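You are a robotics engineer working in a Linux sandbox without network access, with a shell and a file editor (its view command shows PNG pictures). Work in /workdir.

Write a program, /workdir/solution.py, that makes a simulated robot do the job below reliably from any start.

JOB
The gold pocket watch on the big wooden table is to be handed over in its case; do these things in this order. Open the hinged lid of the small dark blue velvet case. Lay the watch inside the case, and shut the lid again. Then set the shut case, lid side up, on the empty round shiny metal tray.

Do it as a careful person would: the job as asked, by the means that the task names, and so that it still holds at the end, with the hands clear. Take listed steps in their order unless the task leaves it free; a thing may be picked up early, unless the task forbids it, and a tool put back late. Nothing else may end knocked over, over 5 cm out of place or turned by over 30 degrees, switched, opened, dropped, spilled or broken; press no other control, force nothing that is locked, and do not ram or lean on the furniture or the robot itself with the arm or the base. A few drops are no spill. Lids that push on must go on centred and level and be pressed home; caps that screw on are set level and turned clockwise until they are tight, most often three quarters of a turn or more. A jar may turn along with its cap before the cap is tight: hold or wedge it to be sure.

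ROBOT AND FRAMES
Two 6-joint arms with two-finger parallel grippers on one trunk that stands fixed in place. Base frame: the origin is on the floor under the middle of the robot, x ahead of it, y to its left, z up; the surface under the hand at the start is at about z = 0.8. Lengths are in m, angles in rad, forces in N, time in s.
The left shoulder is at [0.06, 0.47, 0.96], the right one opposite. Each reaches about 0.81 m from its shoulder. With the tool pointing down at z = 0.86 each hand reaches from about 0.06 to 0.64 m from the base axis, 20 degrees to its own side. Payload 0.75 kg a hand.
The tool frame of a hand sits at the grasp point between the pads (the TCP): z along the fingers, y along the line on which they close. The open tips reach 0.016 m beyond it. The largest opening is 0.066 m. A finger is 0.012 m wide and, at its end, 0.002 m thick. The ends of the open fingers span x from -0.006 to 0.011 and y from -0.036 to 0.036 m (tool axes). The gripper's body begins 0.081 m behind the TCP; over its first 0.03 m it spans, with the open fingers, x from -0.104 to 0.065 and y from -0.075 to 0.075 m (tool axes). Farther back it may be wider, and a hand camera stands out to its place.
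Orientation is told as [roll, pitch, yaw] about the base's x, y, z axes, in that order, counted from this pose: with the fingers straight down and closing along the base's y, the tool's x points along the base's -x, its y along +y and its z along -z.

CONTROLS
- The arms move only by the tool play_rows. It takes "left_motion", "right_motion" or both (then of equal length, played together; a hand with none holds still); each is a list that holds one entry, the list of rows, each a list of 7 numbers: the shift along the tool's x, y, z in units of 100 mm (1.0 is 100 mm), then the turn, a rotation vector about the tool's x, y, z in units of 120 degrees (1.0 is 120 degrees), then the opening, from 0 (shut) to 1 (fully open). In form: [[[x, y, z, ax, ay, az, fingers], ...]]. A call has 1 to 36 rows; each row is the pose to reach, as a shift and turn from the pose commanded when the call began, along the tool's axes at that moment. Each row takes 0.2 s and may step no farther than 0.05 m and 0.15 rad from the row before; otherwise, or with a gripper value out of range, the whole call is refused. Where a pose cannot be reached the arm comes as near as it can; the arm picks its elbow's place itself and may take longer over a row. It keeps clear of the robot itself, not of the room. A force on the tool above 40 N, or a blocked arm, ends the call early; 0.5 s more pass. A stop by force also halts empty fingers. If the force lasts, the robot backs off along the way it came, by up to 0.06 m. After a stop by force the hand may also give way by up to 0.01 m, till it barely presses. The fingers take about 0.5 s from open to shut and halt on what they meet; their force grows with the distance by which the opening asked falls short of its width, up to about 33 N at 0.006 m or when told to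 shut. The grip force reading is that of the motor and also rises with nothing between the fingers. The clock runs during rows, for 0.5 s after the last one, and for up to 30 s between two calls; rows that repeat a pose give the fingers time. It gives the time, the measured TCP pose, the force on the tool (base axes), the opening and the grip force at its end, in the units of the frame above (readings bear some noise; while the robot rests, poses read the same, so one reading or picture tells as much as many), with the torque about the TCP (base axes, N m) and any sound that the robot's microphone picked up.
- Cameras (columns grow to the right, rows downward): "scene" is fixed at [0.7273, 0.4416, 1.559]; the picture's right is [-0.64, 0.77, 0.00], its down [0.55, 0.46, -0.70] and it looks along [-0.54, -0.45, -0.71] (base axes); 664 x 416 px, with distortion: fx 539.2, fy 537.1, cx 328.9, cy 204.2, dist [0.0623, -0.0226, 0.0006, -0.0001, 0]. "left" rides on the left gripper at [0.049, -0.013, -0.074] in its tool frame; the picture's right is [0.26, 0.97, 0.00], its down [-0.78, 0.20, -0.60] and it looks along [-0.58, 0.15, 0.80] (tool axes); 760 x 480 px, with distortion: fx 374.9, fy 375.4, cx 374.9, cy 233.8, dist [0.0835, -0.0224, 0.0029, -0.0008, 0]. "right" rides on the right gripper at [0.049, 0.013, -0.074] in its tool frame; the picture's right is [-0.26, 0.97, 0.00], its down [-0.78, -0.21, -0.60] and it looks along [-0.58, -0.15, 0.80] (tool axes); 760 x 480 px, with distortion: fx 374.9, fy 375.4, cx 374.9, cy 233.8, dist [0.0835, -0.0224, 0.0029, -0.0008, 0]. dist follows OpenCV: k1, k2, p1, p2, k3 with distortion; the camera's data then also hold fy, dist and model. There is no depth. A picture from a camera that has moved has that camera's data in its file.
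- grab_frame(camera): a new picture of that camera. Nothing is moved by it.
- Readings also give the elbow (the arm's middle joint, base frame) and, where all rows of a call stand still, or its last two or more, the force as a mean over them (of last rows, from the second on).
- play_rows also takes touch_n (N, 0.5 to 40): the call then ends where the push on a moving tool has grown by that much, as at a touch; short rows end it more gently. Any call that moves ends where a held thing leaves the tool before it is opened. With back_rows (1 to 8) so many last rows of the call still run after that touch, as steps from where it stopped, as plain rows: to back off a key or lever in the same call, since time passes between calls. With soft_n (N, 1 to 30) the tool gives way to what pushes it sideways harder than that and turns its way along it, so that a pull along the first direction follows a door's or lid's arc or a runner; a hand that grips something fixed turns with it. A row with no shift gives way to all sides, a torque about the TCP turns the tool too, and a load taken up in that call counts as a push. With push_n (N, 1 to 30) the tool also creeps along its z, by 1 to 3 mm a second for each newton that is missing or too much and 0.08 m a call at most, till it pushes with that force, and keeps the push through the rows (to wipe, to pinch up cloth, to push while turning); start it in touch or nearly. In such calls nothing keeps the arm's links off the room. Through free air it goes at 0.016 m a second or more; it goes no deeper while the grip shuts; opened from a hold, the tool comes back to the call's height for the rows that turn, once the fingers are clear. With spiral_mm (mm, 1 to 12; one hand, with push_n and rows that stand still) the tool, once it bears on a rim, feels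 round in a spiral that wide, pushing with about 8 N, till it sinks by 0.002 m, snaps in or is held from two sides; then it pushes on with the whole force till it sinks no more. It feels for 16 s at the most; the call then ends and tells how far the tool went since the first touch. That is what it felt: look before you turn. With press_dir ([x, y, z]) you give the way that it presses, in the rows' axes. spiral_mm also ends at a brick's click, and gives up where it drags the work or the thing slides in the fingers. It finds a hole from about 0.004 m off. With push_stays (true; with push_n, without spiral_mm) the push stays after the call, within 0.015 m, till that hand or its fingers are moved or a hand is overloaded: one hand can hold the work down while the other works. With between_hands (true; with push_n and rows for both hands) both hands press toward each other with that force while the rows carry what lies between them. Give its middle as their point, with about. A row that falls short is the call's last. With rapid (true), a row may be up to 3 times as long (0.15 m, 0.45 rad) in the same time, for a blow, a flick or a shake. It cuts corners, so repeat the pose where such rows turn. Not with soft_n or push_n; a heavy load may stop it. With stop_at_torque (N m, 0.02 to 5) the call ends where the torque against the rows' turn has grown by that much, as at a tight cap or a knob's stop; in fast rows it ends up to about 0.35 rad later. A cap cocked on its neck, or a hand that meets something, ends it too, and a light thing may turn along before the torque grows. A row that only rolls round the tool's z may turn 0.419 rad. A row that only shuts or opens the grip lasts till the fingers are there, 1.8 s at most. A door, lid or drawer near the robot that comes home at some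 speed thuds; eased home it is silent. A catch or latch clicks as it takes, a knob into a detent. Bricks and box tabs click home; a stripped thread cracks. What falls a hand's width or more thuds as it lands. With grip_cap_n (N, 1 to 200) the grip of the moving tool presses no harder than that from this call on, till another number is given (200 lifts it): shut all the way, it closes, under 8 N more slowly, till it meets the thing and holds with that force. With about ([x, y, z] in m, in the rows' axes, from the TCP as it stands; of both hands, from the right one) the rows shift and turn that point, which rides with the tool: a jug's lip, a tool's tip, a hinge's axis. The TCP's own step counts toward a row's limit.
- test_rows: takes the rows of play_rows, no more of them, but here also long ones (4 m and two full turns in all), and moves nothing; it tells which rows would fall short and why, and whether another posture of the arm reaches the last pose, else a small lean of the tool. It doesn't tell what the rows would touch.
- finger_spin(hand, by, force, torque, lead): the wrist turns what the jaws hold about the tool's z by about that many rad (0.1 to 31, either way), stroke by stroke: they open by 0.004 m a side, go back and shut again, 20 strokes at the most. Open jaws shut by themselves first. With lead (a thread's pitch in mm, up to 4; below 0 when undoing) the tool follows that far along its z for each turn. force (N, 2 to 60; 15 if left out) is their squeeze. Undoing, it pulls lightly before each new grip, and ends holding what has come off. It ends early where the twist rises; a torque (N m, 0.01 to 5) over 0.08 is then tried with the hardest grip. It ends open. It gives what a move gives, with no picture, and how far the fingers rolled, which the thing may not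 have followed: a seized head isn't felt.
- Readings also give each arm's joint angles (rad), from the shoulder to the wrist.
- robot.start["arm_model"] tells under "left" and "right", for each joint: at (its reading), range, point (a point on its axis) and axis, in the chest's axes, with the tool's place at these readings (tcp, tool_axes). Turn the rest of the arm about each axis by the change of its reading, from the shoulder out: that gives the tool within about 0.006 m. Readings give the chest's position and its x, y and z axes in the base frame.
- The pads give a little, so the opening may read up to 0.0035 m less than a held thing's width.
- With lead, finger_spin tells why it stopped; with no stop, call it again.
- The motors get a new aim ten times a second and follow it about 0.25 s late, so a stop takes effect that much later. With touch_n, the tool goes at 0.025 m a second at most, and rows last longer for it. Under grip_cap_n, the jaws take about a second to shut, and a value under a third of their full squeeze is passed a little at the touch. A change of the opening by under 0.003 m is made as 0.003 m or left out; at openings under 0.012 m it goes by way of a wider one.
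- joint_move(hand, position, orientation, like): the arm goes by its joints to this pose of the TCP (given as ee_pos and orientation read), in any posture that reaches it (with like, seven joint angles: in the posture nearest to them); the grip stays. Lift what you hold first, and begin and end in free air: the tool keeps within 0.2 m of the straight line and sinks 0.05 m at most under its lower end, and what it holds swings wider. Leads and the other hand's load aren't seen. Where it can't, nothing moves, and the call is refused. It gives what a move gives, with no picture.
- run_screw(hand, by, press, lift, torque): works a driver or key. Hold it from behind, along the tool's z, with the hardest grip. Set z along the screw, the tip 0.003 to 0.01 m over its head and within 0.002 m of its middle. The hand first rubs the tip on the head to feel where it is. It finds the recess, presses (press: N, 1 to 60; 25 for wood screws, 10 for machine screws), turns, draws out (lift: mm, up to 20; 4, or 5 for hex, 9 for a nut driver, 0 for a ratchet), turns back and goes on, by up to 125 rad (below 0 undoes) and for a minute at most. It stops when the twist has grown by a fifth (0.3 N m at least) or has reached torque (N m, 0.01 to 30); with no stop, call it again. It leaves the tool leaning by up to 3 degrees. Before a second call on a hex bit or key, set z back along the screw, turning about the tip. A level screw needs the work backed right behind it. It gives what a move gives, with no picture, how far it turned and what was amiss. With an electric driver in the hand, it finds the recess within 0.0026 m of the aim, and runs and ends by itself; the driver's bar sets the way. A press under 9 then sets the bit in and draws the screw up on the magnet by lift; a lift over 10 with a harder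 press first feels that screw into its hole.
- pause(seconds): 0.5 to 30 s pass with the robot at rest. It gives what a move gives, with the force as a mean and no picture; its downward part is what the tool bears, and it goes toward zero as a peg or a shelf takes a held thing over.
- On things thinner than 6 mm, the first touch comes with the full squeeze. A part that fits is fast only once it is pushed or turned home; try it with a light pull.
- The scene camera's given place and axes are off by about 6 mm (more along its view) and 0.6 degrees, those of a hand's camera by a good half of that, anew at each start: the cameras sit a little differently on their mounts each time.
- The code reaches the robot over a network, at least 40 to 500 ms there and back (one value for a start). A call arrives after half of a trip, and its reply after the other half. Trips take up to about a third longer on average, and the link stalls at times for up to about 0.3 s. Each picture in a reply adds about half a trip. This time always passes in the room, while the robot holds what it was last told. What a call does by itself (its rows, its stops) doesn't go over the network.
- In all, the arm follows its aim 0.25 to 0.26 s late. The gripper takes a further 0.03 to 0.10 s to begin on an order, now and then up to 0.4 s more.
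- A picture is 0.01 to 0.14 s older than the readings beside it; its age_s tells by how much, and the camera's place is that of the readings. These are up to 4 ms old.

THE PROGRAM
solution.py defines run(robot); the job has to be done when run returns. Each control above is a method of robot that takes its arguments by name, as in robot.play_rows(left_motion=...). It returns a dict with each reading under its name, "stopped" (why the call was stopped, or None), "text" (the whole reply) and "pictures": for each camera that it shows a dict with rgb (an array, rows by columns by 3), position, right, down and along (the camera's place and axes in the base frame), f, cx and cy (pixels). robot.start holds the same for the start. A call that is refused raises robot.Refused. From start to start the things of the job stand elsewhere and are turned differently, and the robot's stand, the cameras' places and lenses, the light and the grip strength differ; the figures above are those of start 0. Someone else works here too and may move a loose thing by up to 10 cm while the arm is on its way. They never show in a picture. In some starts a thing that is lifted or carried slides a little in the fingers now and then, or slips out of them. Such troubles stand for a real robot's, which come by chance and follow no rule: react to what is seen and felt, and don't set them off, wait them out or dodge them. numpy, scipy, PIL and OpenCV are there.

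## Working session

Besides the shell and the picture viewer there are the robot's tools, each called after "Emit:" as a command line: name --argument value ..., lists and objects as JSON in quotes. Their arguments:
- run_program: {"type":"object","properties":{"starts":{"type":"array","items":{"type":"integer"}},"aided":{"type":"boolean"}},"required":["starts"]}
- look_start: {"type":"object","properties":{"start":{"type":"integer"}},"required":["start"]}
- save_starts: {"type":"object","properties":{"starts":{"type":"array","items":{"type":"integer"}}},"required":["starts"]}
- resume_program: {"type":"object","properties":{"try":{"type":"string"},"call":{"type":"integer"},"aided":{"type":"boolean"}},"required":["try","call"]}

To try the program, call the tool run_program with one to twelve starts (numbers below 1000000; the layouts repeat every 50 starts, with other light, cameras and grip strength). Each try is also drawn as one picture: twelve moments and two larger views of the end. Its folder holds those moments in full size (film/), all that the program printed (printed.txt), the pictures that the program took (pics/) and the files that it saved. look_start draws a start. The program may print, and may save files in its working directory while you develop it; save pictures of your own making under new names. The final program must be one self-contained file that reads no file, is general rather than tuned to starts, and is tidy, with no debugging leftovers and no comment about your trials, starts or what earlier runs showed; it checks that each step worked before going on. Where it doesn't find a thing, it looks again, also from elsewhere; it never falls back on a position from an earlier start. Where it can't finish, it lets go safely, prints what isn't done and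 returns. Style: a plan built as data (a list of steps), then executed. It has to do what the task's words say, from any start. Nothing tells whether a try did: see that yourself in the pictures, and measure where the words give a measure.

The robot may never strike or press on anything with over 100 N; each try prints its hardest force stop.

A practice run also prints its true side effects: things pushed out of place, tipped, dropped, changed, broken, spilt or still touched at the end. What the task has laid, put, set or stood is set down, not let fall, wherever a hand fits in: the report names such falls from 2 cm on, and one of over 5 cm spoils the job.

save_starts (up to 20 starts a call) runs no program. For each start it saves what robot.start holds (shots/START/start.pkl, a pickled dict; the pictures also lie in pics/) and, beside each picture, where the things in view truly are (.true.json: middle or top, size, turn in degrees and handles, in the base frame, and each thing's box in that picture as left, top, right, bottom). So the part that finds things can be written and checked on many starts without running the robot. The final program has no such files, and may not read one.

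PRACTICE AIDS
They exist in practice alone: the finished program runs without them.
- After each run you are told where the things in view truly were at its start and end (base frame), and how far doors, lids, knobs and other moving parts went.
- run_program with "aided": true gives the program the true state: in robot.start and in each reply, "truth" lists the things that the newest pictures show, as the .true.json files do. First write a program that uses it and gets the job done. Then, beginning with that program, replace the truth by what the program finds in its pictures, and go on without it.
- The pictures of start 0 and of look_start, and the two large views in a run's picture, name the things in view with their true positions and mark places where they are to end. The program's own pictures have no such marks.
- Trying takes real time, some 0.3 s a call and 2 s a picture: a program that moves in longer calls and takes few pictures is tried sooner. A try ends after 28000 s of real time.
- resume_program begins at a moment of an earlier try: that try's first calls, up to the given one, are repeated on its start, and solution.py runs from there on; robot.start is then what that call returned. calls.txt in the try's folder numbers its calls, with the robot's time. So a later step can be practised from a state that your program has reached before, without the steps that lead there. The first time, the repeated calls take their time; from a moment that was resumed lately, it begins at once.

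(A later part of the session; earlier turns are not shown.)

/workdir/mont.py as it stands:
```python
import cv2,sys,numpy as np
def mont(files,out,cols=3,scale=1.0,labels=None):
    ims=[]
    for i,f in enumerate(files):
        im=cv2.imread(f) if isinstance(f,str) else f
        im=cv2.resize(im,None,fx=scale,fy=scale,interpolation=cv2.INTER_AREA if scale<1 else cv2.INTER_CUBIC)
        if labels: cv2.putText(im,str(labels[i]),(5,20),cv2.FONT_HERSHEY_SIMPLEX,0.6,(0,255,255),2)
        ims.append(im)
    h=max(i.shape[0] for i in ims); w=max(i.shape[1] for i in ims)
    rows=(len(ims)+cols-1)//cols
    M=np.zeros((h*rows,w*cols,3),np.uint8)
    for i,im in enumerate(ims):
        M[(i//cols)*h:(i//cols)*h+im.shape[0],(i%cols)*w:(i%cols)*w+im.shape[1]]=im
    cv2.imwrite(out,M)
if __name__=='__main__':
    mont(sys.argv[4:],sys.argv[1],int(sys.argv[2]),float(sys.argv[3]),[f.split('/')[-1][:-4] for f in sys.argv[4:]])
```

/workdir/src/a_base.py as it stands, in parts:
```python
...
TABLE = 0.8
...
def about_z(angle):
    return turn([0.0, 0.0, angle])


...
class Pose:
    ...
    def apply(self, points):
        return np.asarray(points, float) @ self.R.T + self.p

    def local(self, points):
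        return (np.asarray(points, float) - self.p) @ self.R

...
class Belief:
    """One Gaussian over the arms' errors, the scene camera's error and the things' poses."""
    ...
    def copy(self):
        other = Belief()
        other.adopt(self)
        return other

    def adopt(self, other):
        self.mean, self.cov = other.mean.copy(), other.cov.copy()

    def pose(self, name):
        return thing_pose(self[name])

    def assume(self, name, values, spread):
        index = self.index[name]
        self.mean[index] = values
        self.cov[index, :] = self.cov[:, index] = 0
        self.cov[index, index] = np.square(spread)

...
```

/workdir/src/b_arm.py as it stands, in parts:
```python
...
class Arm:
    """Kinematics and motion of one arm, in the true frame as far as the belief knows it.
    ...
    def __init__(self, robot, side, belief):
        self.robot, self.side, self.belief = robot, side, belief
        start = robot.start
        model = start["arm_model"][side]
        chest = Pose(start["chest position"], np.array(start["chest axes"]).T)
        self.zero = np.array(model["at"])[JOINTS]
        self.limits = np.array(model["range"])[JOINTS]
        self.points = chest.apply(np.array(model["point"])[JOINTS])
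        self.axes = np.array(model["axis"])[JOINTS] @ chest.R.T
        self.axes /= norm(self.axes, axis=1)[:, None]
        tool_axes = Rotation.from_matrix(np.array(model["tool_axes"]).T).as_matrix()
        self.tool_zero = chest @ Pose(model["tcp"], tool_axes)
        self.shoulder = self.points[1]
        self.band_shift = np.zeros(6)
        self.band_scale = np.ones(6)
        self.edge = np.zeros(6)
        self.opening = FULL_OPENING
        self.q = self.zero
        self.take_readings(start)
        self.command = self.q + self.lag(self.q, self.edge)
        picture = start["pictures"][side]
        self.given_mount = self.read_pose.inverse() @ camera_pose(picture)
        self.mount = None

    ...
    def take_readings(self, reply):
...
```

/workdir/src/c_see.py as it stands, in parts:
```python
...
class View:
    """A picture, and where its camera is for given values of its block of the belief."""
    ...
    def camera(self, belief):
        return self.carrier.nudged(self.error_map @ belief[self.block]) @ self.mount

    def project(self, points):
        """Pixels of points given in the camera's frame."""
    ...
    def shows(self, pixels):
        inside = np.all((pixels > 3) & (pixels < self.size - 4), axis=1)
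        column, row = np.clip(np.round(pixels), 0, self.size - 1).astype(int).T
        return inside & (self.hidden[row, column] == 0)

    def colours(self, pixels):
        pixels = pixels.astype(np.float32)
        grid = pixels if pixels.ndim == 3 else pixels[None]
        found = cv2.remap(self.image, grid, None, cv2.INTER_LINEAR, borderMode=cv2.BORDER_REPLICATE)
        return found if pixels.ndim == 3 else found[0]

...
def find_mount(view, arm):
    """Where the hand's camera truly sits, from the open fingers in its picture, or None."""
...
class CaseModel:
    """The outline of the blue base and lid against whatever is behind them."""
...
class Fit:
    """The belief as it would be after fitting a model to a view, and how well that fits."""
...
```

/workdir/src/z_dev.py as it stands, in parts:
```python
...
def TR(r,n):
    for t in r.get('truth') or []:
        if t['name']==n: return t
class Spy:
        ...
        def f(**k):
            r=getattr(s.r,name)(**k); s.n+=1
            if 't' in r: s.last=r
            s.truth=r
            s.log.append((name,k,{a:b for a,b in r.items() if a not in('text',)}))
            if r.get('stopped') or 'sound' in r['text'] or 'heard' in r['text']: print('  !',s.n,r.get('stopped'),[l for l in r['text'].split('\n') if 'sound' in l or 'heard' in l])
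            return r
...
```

```bash
cd /workdir && python3 -c "
import pickle,numpy as np
np.set_printoptions(precision=4,suppress=True,linewidth=200)
for s in (0,19):
  d=pickle.load(open(f'shots/{s}/start.pkl','rb'))
  print(d['chest position'],d['chest axes'])
  for h in ('right','left'):
    m=d['arm_model'][h]
    for i in range(7): print(h,i,m['at'][i],m['range'][i],m['point'][i],m['axis'][i])
    print(m['tcp'],m['tool_axes'],d[h+'_ee_pos'])
"; cat lib0.py; cat shots/0/pics/000_scene.true.json | python3 -c "
import json,sys
for t in json.load(sys.stdin)['things']: print(t)"
```

```text
[-0.0001, 0.0001, 0.9599] [[1.0, 0.0, 0.0], [0.0, 1.0, 0.0], [0.0, 0.0, 1.0]]
right 0 0.86568 [-3.05433, 3.05433] [0.06, -0.47, -0.0481] [0.0, 0.0, 1.0]
right 1 0.04782 [-1.81514, 1.22173] [0.06, -0.47, 0.0] [-0.7615, 0.6481, 0.0]
right 2 0.0 [0.0, 0.0] [0.06, -0.47, 0.0] [0.0, 0.0, 0.0]
right 3 1.41721 [0.03491, 3.10669] [0.1078, -0.4138, 0.2968] [-0.7615, 0.6481, 0.0]
right 4 -0.00105 [-3.05433, 3.05433] [0.2367, -0.2623, 0.3179] [0.6445, 0.7573, 0.1056]
right 5 1.68651 [-1.8326, 2.19911] [0.3012, -0.1866, 0.3285] [-0.7615, 0.6482, -0.001]
right 6 0.86429 [-3.05433, 3.05433] [0.3006, -0.1875, 0.2238] [-0.0057, -0.0082, -1.0]
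[0.3001, -0.1883, 0.1288] [[-1.0, -0.0004, 0.0049], [-0.0005, 1.0, -0.0082], [-0.0049, -0.0082, -1.0]] [0.3001, -0.1883, 1.0888]
left 0 0.95836 [-3.05433, 3.05433] [0.06, 0.47, -0.048] [0.0, 0.0, -1.0]
left 1 0.54227 [-1.81514, 1.22173] [0.06, 0.47, 0.0] [0.8182, 0.5749, 0.0]
left 2 0.0 [0.0, 0.0] [0.06, 0.47, 0.0] [0.0, 0.0, 0.0]
left 3 1.01439 [0.03491, 3.10669] [0.1783, 0.3016, 0.2262] [0.8182, 0.5749, 0.0]
left 4 -0.00192 [-3.05433, 3.05433] [0.2933, 0.1379, 0.2291] [-0.5748, 0.8182, -0.0142]
left 5 1.60134 [-1.8326, 2.19911] [0.3508, 0.0561, 0.2305] [0.8182, 0.5749, 0.002]
left 6 0.95836 [-3.05433, 3.05433] [0.35, 0.0577, 0.1258] [0.0078, -0.0146, 0.9999]
[0.3493, 0.059, 0.0308] [[-1.0, -0.001, 0.007], [-0.0009, 0.9999, 0.0146], [-0.007, 0.0146, -0.9999]] [0.3492, 0.0589, 0.9909]
[0.0001, 0.0, 0.9598] [[1.0, 0.0, 0.0], [0.0, 1.0, 0.0], [0.0, 0.0, 1.0]]
right 0 0.48468 [-3.05433, 3.05433] [0.06, -0.47, -0.0481] [0.0, 0.0, 1.0]
right 1 -0.08849 [-1.81514, 1.22173] [0.06, -0.47, 0.0] [-0.4659, 0.8848, 0.0]
right 2 0.0 [0.0, 0.0] [0.06, -0.47, 0.0] [0.0, 0.0, 0.0]
right 3 1.57324 [0.03491, 3.10669] [0.089, -0.4547, 0.3041] [-0.4659, 0.8848, 0.0]
right 4 -0.00262 [-3.05433, 3.05433] [0.2653, -0.3619, 0.3213] [0.8816, 0.4642, 0.0859]
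right 5 1.66941 [-1.8326, 2.19911] [0.3535, -0.3155, 0.3299] [-0.4657, 0.8849, -0.0025]
right 6 0.48276 [-3.05433, 3.05433] [0.3524, -0.3163, 0.2251] [-0.0099, -0.0081, -0.9999]
[0.3516, -0.3171, 0.1301] [[-1.0, -0.0008, 0.0092], [-0.0009, 1.0, -0.0081], [-0.0092, -0.0081, -0.9999]] [0.3517, -0.317, 1.0899]
left 0 0.96866 [-3.05433, 3.05433] [0.06, 0.47, -0.048] [0.0, 0.0, -1.0]
left 1 0.61139 [-1.81514, 1.22173] [0.06, 0.47, 0.0] [0.8241, 0.5664, 0.0]
left 2 0.0 [0.0, 0.0] [0.06, 0.47, 0.0] [0.0, 0.0, 0.0]
left 3 0.81071 [0.03491, 3.10669] [0.1852, 0.2879, 0.2115] [0.8241, 0.5664, 0.0]
left 4 0.00105 [-3.05433, 3.05433] [0.2972, 0.1249, 0.2411] [-0.5601, 0.815, -0.1482]
left 5 1.73486 [-1.8326, 2.19911] [0.3532, 0.0434, 0.2559] [0.8242, 0.5663, -0.001]
left 6 0.96936 [-3.05433, 3.05433] [0.3522, 0.0446, 0.1512] [0.0094, -0.012, 0.9999]
[0.3514, 0.0458, 0.0562] [[-1.0, -0.0014, 0.0086], [-0.0013, 0.9999, 0.012], [-0.0086, 0.012, -0.9999]] [0.3514, 0.0458, 1.0162]
import numpy as np, time, pickle
from scipy.spatial.transform import Rotation as Rot
R0=np.diag([-1.,1,-1])
def Rof(rpy): return Rot.from_euler('xyz',rpy).as_matrix()@R0
def rpy(R): return Rot.from_matrix(R@R0).as_euler('xyz')
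def T(r,n):
    for t in r['truth']:
        if t['name']==n: return t
def rv(v): return Rot.from_rotvec(v).as_matrix()
def lg(R): return Rot.from_matrix(R).as_rotvec()
J6=[0,1,3,4,5,6]
class Kin:
    def __init__(s,start,h):
        m=start['arm_model'][h]; C=np.array(start['chest axes']).T; o=np.array(start['chest position'])
        s.q0=np.array(m['at'])[J6]; s.rng=np.array(m['range'])[J6]
        s.pt=np.array(m['point'])[J6]@C.T+o; s.ax=np.array(m['axis'])[J6]@C.T
        s.ax/=np.linalg.norm(s.ax,axis=1)[:,None]
        s.p0=C@np.array(m['tcp'])+o; s.R0=Rot.from_matrix(C@np.array(m['tool_axes']).T).as_matrix()
    def fk(s,q):
        R=np.eye(3); t=np.zeros(3); A=[];P=[]
        for a,p,d in zip(s.ax,s.pt,q-s.q0):
            A.append(R@a);P.append(R@p+t)
            Q=rv(a*d); t=t+R@(p-Q@p); R=R@Q
        p=R@s.p0+t; A=np.array(A);P=np.array(P)
        return p,R@s.R0,np.vstack([np.cross(A,p-P).T,A.T])
    def ik(s,p,R,q):
        q=q.copy()
        for _ in range(40):
            p1,R1,J=s.fk(q); e=np.r_[p-p1,lg(R@R1.T)]
            if np.abs(e).max()<1e-6: break
            d=np.linalg.solve(J.T@J+1e-6*np.eye(6),J.T@e); q+=d*min(1,0.4/np.abs(d).max())
        return q
{'name': 'jewel case lid', 'centre': [0.387, -0.225, 0.829], 'handles': [[0.421, -0.227, 0.824]], 'moves': 'turns', 'axis': [-0.07, -1.0, 0.0], 'pivot': [0.357, -0.223, 0.822], 'now': -0.0, 'shut_open': [0.0, 100.0], 'box': [143, 189, 198, 231]}
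{'name': 'pocket watch', 'centre': [0.274, 0.072, 0.806], 'size': [0.048, 0.048, 0.012], 'yaw': -106.0, 'tilt': 0, 'foot_top_z': [0.8, 0.812], 'box': [315, 249, 348, 273]}
{'name': 'jewel case inside', 'top': [0.387, -0.225, 0.806], 'size': [0.076, 0.046], 'yaw': 86.0}
{'name': 'velvet jewel case', 'centre': [0.387, -0.225, 0.811], 'size': [0.09, 0.06, 0.022], 'yaw': 86.0, 'tilt': 0, 'foot_top_z': [0.8, 0.822], 'box': [144, 208, 201, 240]}
{'name': 'tarnished salver', 'centre': [0.353, 0.26, 0.808], 'size': [0.19, 0.185, 0.015], 'yaw': -49.0, 'tilt': 0, 'foot_top_z': [0.8, 0.815], 'box': [335, 300, 463, 418]}
{'name': 'walnut', 'centre': [0.594, 0.041, 0.82], 'size': [0.036, 0.031, 0.029], 'yaw': -45.0, 'tilt': 0, 'foot_top_z': [0.805, 0.835], 'box': [161, 369, 189, 393]}
{'name': 'walnut', 'centre': [0.594, -0.001, 0.82], 'size': [0.036, 0.031, 0.029], 'yaw': 50.0, 'tilt': 0, 'foot_top_z': [0.805, 0.835], 'box': [145, 351, 169, 376]}
{'name': 'napkin ring', 'centre': [0.32, -0.35, 0.813], 'size': [0.044, 0.044, 0.025], 'yaw': 90.0, 'tilt': 0, 'foot_top_z': [0.8, 0.825], 'box': [147, 156, 172, 180]}
{'name': 'juice glass', 'centre': [0.6, 0.18, 0.843], 'size': [0.072, 0.07, 0.085], 'yaw': 90.0, 'tilt': 0, 'foot_top_z': [0.8, 0.885], 'box': [211, 400, 261, 418]}
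{'name': 'walnut', 'centre': [0.63, 0.062, 0.82], 'size': [0.036, 0.031, 0.029], 'yaw': -78.0, 'tilt': 0, 'foot_top_z': [0.805, 0.835], 'box': [150, 397, 177, 419]}
{'name': 'walnut', 'centre': [0.63, -0.022, 0.82], 'size': [0.036, 0.031, 0.029], 'yaw': 102.0, 'tilt': 0, 'foot_top_z': [0.805, 0.835], 'box': [113, 361, 140, 385]}
{'name': 'nut dish', 'centre': [0.63, 0.02, 0.81], 'size': [0.156, 0.152, 0.02], 'yaw': 90.0, 'tilt': 0, 'foot_top_z': [0.8, 0.821], 'box': [85, 341, 202, 420]}
{'name': 'walnut', 'centre': [0.666, 0.041, 0.82], 'size': [0.036, 0.031, 0.029], 'yaw': -130.0, 'tilt': 0, 'foot_top_z': [0.805, 0.835], 'box': [120, 406, 145, 419]}
{'name': 'leather coaster', 'centre': [0.575, -0.16, 0.803], 'size': [0.088, 0.088, 0.006], 'yaw': 90.0, 'tilt': 0, 'foot_top_z': [0.8, 0.806], 'box': [77, 280, 136, 327]}
{'name': 'walnut', 'centre': [0.666, -0.001, 0.82], 'size': [0.036, 0.031, 0.029], 'yaw': 135.0, 'tilt': 0, 'foot_top_z': [0.805, 0.835], 'box': [98, 390, 128, 414]}
{'name': 'leather coaster', 'centre': [0.575, -0.26, 0.803], 'size': [0.088, 0.088, 0.006], 'yaw': 90.0, 'tilt': 0, 'foot_top_z': [0.8, 0.806], 'box': [43, 251, 100, 293]}
```

```bash
cd /workdir && python3 mont.py v/a.png 2 1 runs/003_start0/pics/014_left.png runs/003_start0/pics/016_left.png $(ls runs/006_start0/pics/*right.png | tail -2); ls runs
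```

```text
003_start0
004_start0
004_start3
005_start0
005_start12
005_start4
006_start0
007_start19
007_start24
008_start19
008_start2
```

View /workdir/v/a.png

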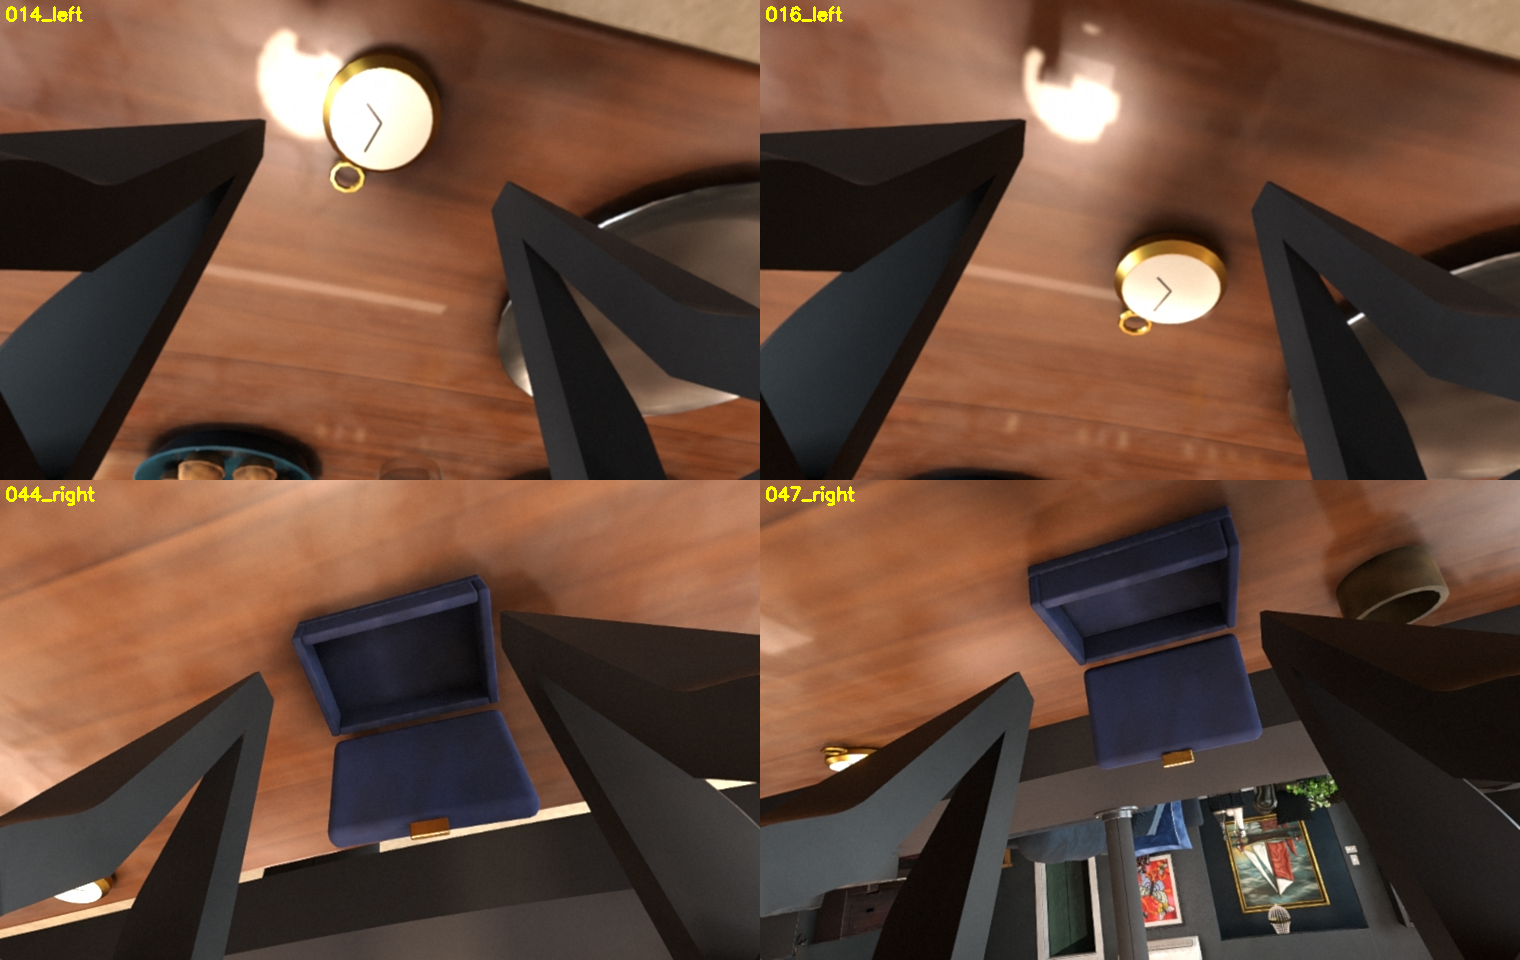

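```bash
cd /workdir
python3 - <<'E'
import pickle,numpy as np,cv2,json,sys
sys.path.insert(0,'.')
exec(open('src/a_base.py').read()+open('src/b_arm.py').read()+open('src/c_see.py').read())
ims=[]
for s in range(0,24):
    d=pickle.load(open(f'shots/{s}/start.pkl','rb'));v=View(d['pictures']['scene']);c=v.camera(Belief())
    xs=np.arange(.75,.15,-.002);ys=np.arange(.5,-.52,-.002)
    P=np.stack(np.broadcast_arrays(xs[:,None],ys[None],.805),-1)
    px=v.project(c.local(P.reshape(-1,3)));im=v.colours(px.reshape(*P.shape[:2],2))*v.shows(px).reshape(*P.shape[:2],1)
    im=cv2.cvtColor(im.astype('u1'),cv2.COLOR_RGB2BGR);cv2.putText(im,str(s),(3,16),0,.6,(0,255,255),2);ims.append(im)
cv2.imwrite('v/a.png',np.vstack([np.hstack(ims[i:i+4]) for i in range(0,20,4)]))
E
```

```text
(no output)
```

View /workdir/v/a.png

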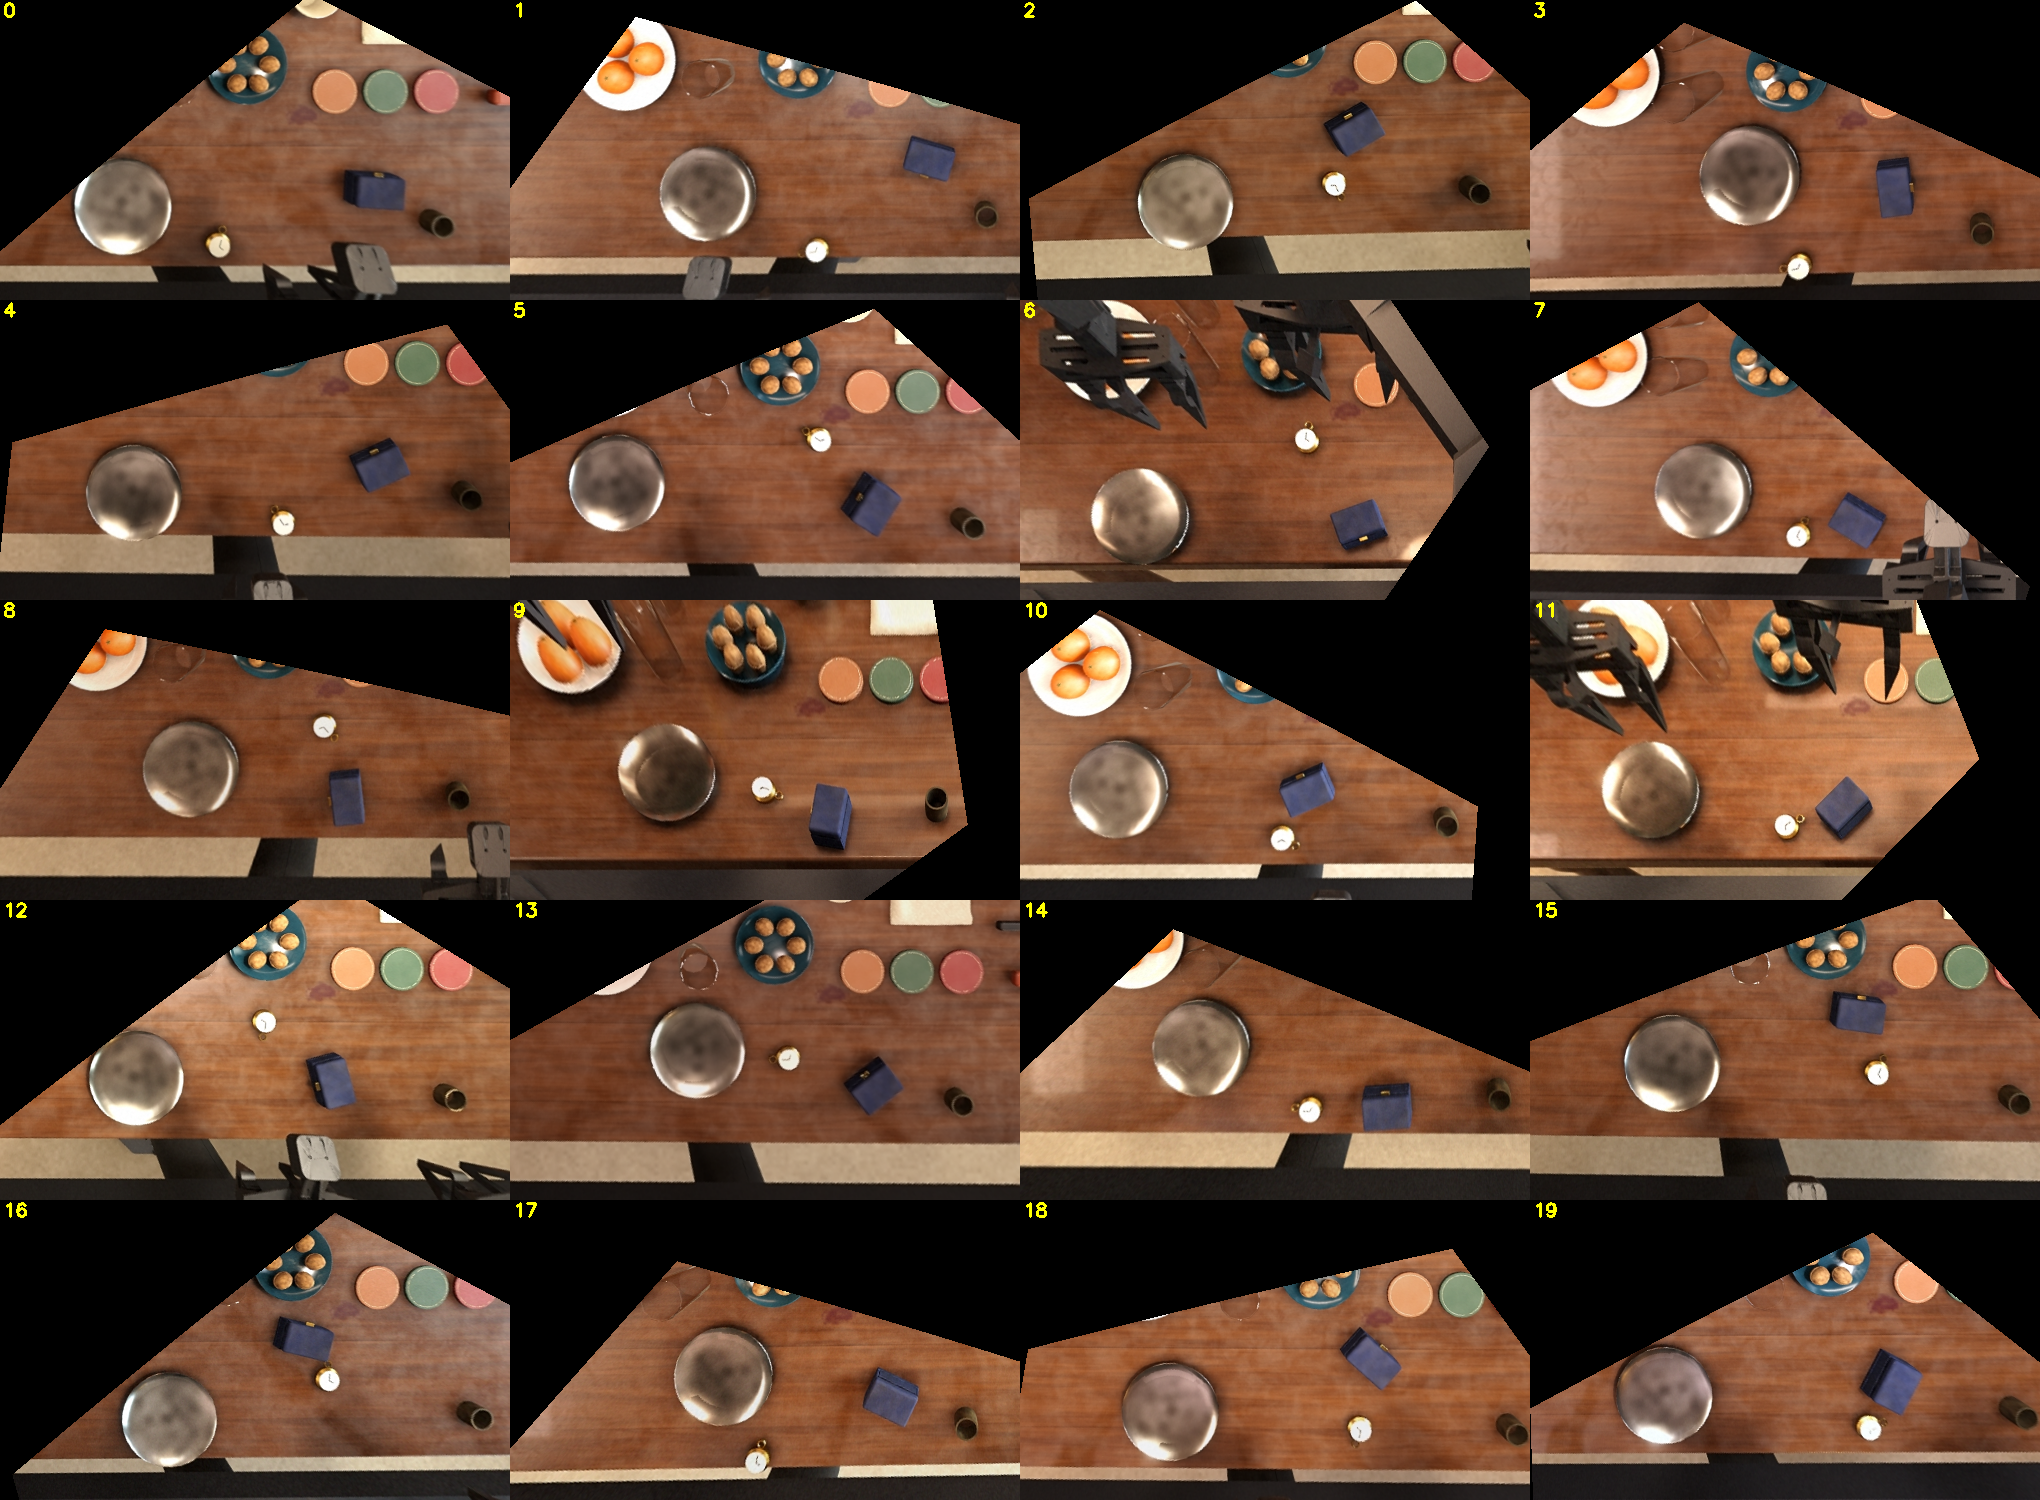

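```bash
cd /workdir && python3 - <<'E'
import pickle,numpy as np,cv2,json,sys
exec(open('src/a_base.py').read()+open('src/b_arm.py').read()+open('src/c_see.py').read())
ims=[]
for s in range(0,40):
    d=pickle.load(open(f'shots/{s}/start.pkl','rb'))
    for cam in('left','right'):
        T={t['name']:t for t in json.load(open(f'shots/{s}/pics/000_{cam}.true.json'))['things']}
        w=T.get('pocket watch')
        if not w: continue
        b=w['box']
        if b[2]-b[0]<55 or min(b)<3 or b[2]>755 or b[3]>475: continue
        v=View(d['pictures'][cam]);c=v.camera(Belief())
        # ray through box centre
        u=np.array([(b[0]+b[2])/2,(b[1]+b[3])/2]);r=c.R@np.r_[(u-v.centre)/v.focal,1];p=c.p+r*(.808-c.p[2])/r[2]
        g=np.arange(-.042,.042,.0003);R=about_z(np.radians(w['yaw']))
        P=np.stack(np.broadcast_arrays(g[None],-g[:,None],0),-1)@R.T+[p[0],p[1],.812]
        px=v.project(c.local(P.reshape(-1,3)));im=v.colours(px.reshape(*P.shape[:2],2))
        im=cv2.cvtColor(im.astype('u1'),cv2.COLOR_RGB2BGR);cv2.putText(im,f'{s}{cam[0]} {b[2]-b[0]}',(3,16),0,.6,(0,255,255),2);ims.append(im)
print(len(ims))
ims=ims[:12]
while len(ims)%6: ims.append(ims[0]*0)
top=np.vstack([np.hstack(ims[i:i+6]) for i in range(0,len(ims),6)])
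a=cv2.imread('runs/003_start0/pics/014_left.png')[35:205,300:470];b=cv2.imread('runs/003_start0/pics/016_left.png')[200:370,325:495]
bot=cv2.resize(np.hstack([a,b]),(top.shape[1],top.shape[1]//2),interpolation=cv2.INTER_CUBIC)
cv2.imwrite('v/a.png',np.vstack([top,bot]))
E
```

```text
Traceback (most recent call last):
  File "<stdin>", line 10, in <module>
KeyError: 'box'
```

View /workdir/v/a.png

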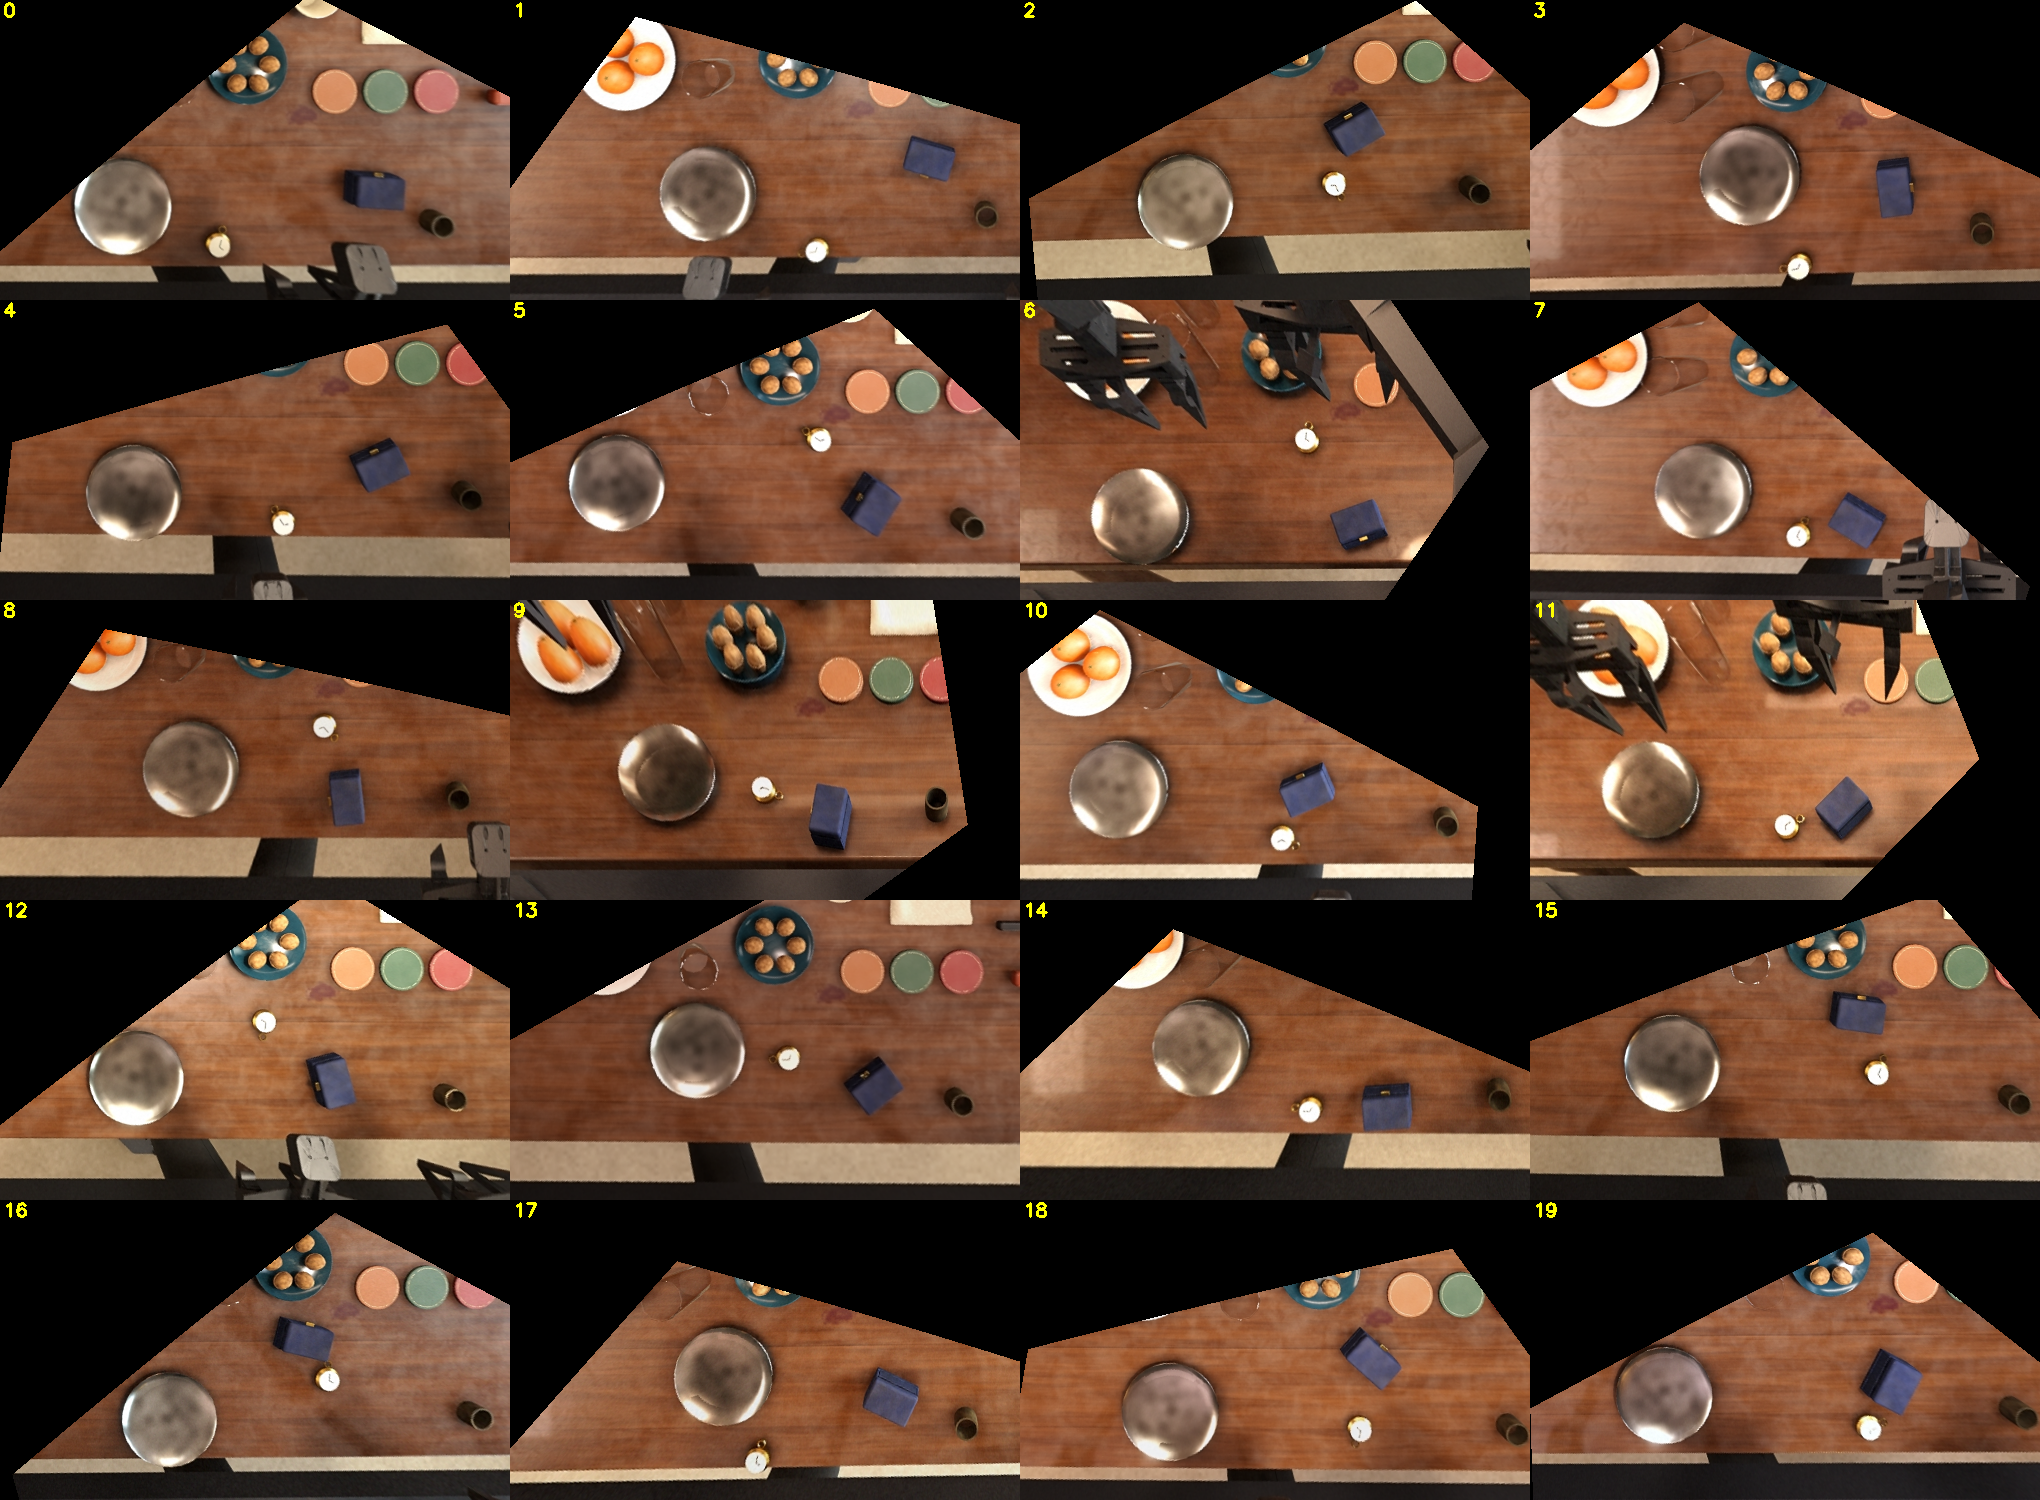

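```bash
cd /workdir && cat > w1.py <<'E'
import pickle,numpy as np,cv2,json,sys
exec(open('src/a_base.py').read()+open('src/b_arm.py').read()+open('src/c_see.py').read())
ims=[]
for s in range(0,40):
    d=pickle.load(open(f'shots/{s}/start.pkl','rb'))
    for cam in('left','right'):
        T={t['name']:t for t in json.load(open(f'shots/{s}/pics/000_{cam}.true.json'))['things']}
        w=T.get('pocket watch')
        if not w or 'box' not in w: continue
        b=w['box']
        if b[2]-b[0]<55 or min(b)<3 or b[2]>755 or b[3]>475: continue
        v=View(d['pictures'][cam]);c=v.camera(Belief())
        u=np.array([(b[0]+b[2])/2,(b[1]+b[3])/2]);r=c.R@np.r_[(u-v.centre)/v.focal,1];p=c.p+r*(.808-c.p[2])/r[2]
        g=np.arange(-.042,.042,.0004);R=about_z(np.radians(w['yaw']))
        P=np.stack(np.broadcast_arrays(g[None],-g[:,None],0),-1)@R.T+[p[0],p[1],.812]
        px=v.project(c.local(P.reshape(-1,3)));im=v.colours(px.reshape(*P.shape[:2],2))
        im=cv2.cvtColor(im.astype('u1'),cv2.COLOR_RGB2BGR);cv2.putText(im,f'{s}{cam[0]} {b[2]-b[0]}',(3,16),0,.6,(0,255,255),2);ims.append(im)
print(len(ims))
ims=ims[:12]
while len(ims)%6: ims.append(ims[0]*0)
top=np.vstack([np.hstack(ims[i:i+6]) for i in range(0,len(ims),6)])
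a=cv2.imread('runs/003_start0/pics/014_left.png')[35:205,300:470];b=cv2.imread('runs/003_start0/pics/016_left.png')[200:370,325:495]
bot=cv2.resize(np.hstack([a,b]),(top.shape[1],top.shape[1]//2),interpolation=cv2.INTER_CUBIC)
cv2.imwrite('v/b.png',np.vstack([top,bot]))
E
python3 w1.py
```

```text
16
```

View /workdir/v/b.png

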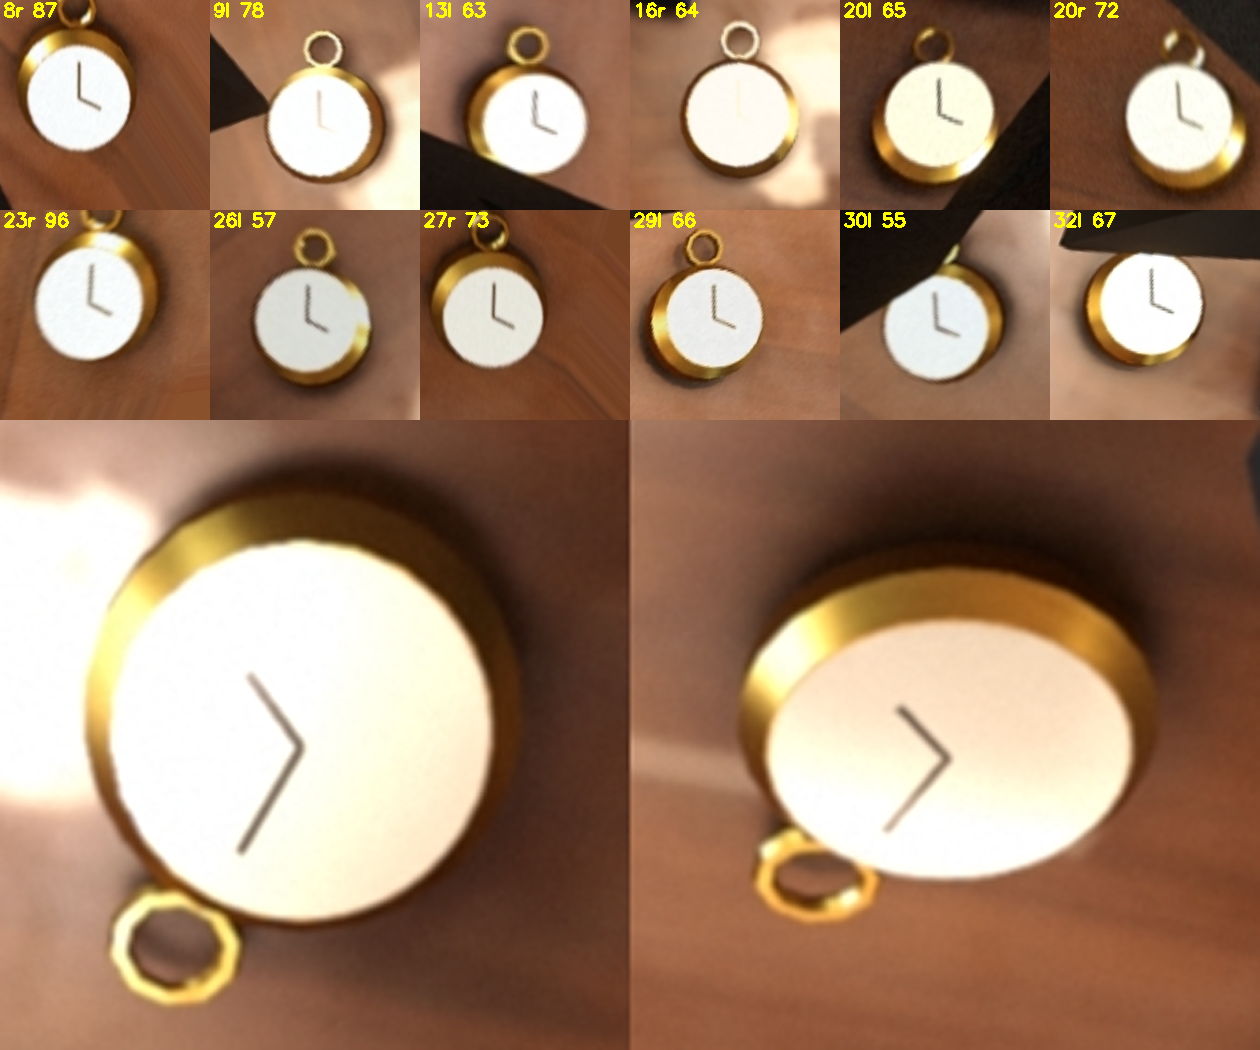

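```bash
cd /workdir
cat > w2.py <<'E'
import pickle,numpy as np,cv2,json,sys
exec(open('src/a_base.py').read()+open('src/b_arm.py').read()+open('src/c_see.py').read()+open('src/z_dev.py').read())
s,log=pickle.load(open('runs/006_start0/log.pkl','rb'))
class R: start=s
B=Belief();arm=Arm(R,'right',B);arm.mount=find_mount(View(s['pictures']['right'],arm),arm)
ims=[];M=CaseModel()
c=TR(s,'velvet jewel case');B.assume('case',[*c['centre'][:2],TABLE,0,0,np.radians(c['yaw']-90),0],[.01,.01,1e-4,1e-4,1e-4,.05,1e-4])
for i,(n,k,r) in enumerate(log):
    if 'right_ee_pos' in r: arm.take_readings(r)
    if n=='grab_frame' and k['camera']=='right':
        l=TR(r,'jewel case lid');c=TR(r,'velvet jewel case')
        if l['now']>5: B.assume('case',[*c['centre'][:2],TABLE,0,0,np.radians(c['yaw']-90),np.radians(l['now'])],[.005,.005,1e-4,1e-4,1e-4,.05,.1])
        v=View(r['pictures']['right'],arm);f=Fit(B,v,M,40)
        print(i,l['now'],round(f.share,2),round(f.strain,1),np.degrees(f.belief['case'][6]).round(1))
        if f.share>.5:B.adopt(f.belief)
        if l['now']>90:
            cam=v.camera(B);C=B.pose('case')
            gx=np.arange(-.045,.04,.0002);gy=np.arange(-.052,.052,.0002)
            P=np.stack(np.broadcast_arrays(gx[:,None],gy[None],.022),-1)
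            im=v.colours(v.project(cam.local(C.apply(P.reshape(-1,3)))).reshape(*P.shape[:2],2))
            im=np.clip(im*2.6,0,255).astype('u1')[...,::-1].copy()
            for (hx,hy),col in(((.023,.038),(0,0,255)),((.025,.040),(0,255,0)),((.03,.045),(0,255,255))):
                for sx in(-1,1):
                    for sy in(-1,1): cv2.drawMarker(im,(int((sy*hy+.052)/.0002),int((sx*hx+.045)/.0002)),col,0,9)
            o=cv2.cvtColor(np.clip(v.image*1.5,0,255).astype('u1'),cv2.COLOR_RGB2BGR)
            for p,g in zip(f.pixels,f.good): cv2.circle(o,tuple(np.int32(p*16)),14,(0,255,0) if g else (0,0,255),-1,cv2.LINE_AA,4)
            ims.append(np.vstack([im,o[30:480,120:120+im.shape[1]]]))
cv2.imwrite('v/b.png',np.hstack(ims[-3:]))
E
python3 w2.py
```

```text
4 -0.0 0.96 1.3 -0.0
6 -0.0 0.84 1.8 -0.0
9 -0.0 0.8 0.7 -0.0
14 -0.0 0.77 0.5 0.0
16 0.0 0.92 1.4 0.0
20 13.5 0.99 1.1 14.0
24 44.1 1.0 0.9 44.1
28 95.3 0.92 1.0 95.4
33 95.4 0.82 0.8 95.1
35 95.4 0.98 1.3 95.7
37 95.4 0.94 1.4 94.6
```

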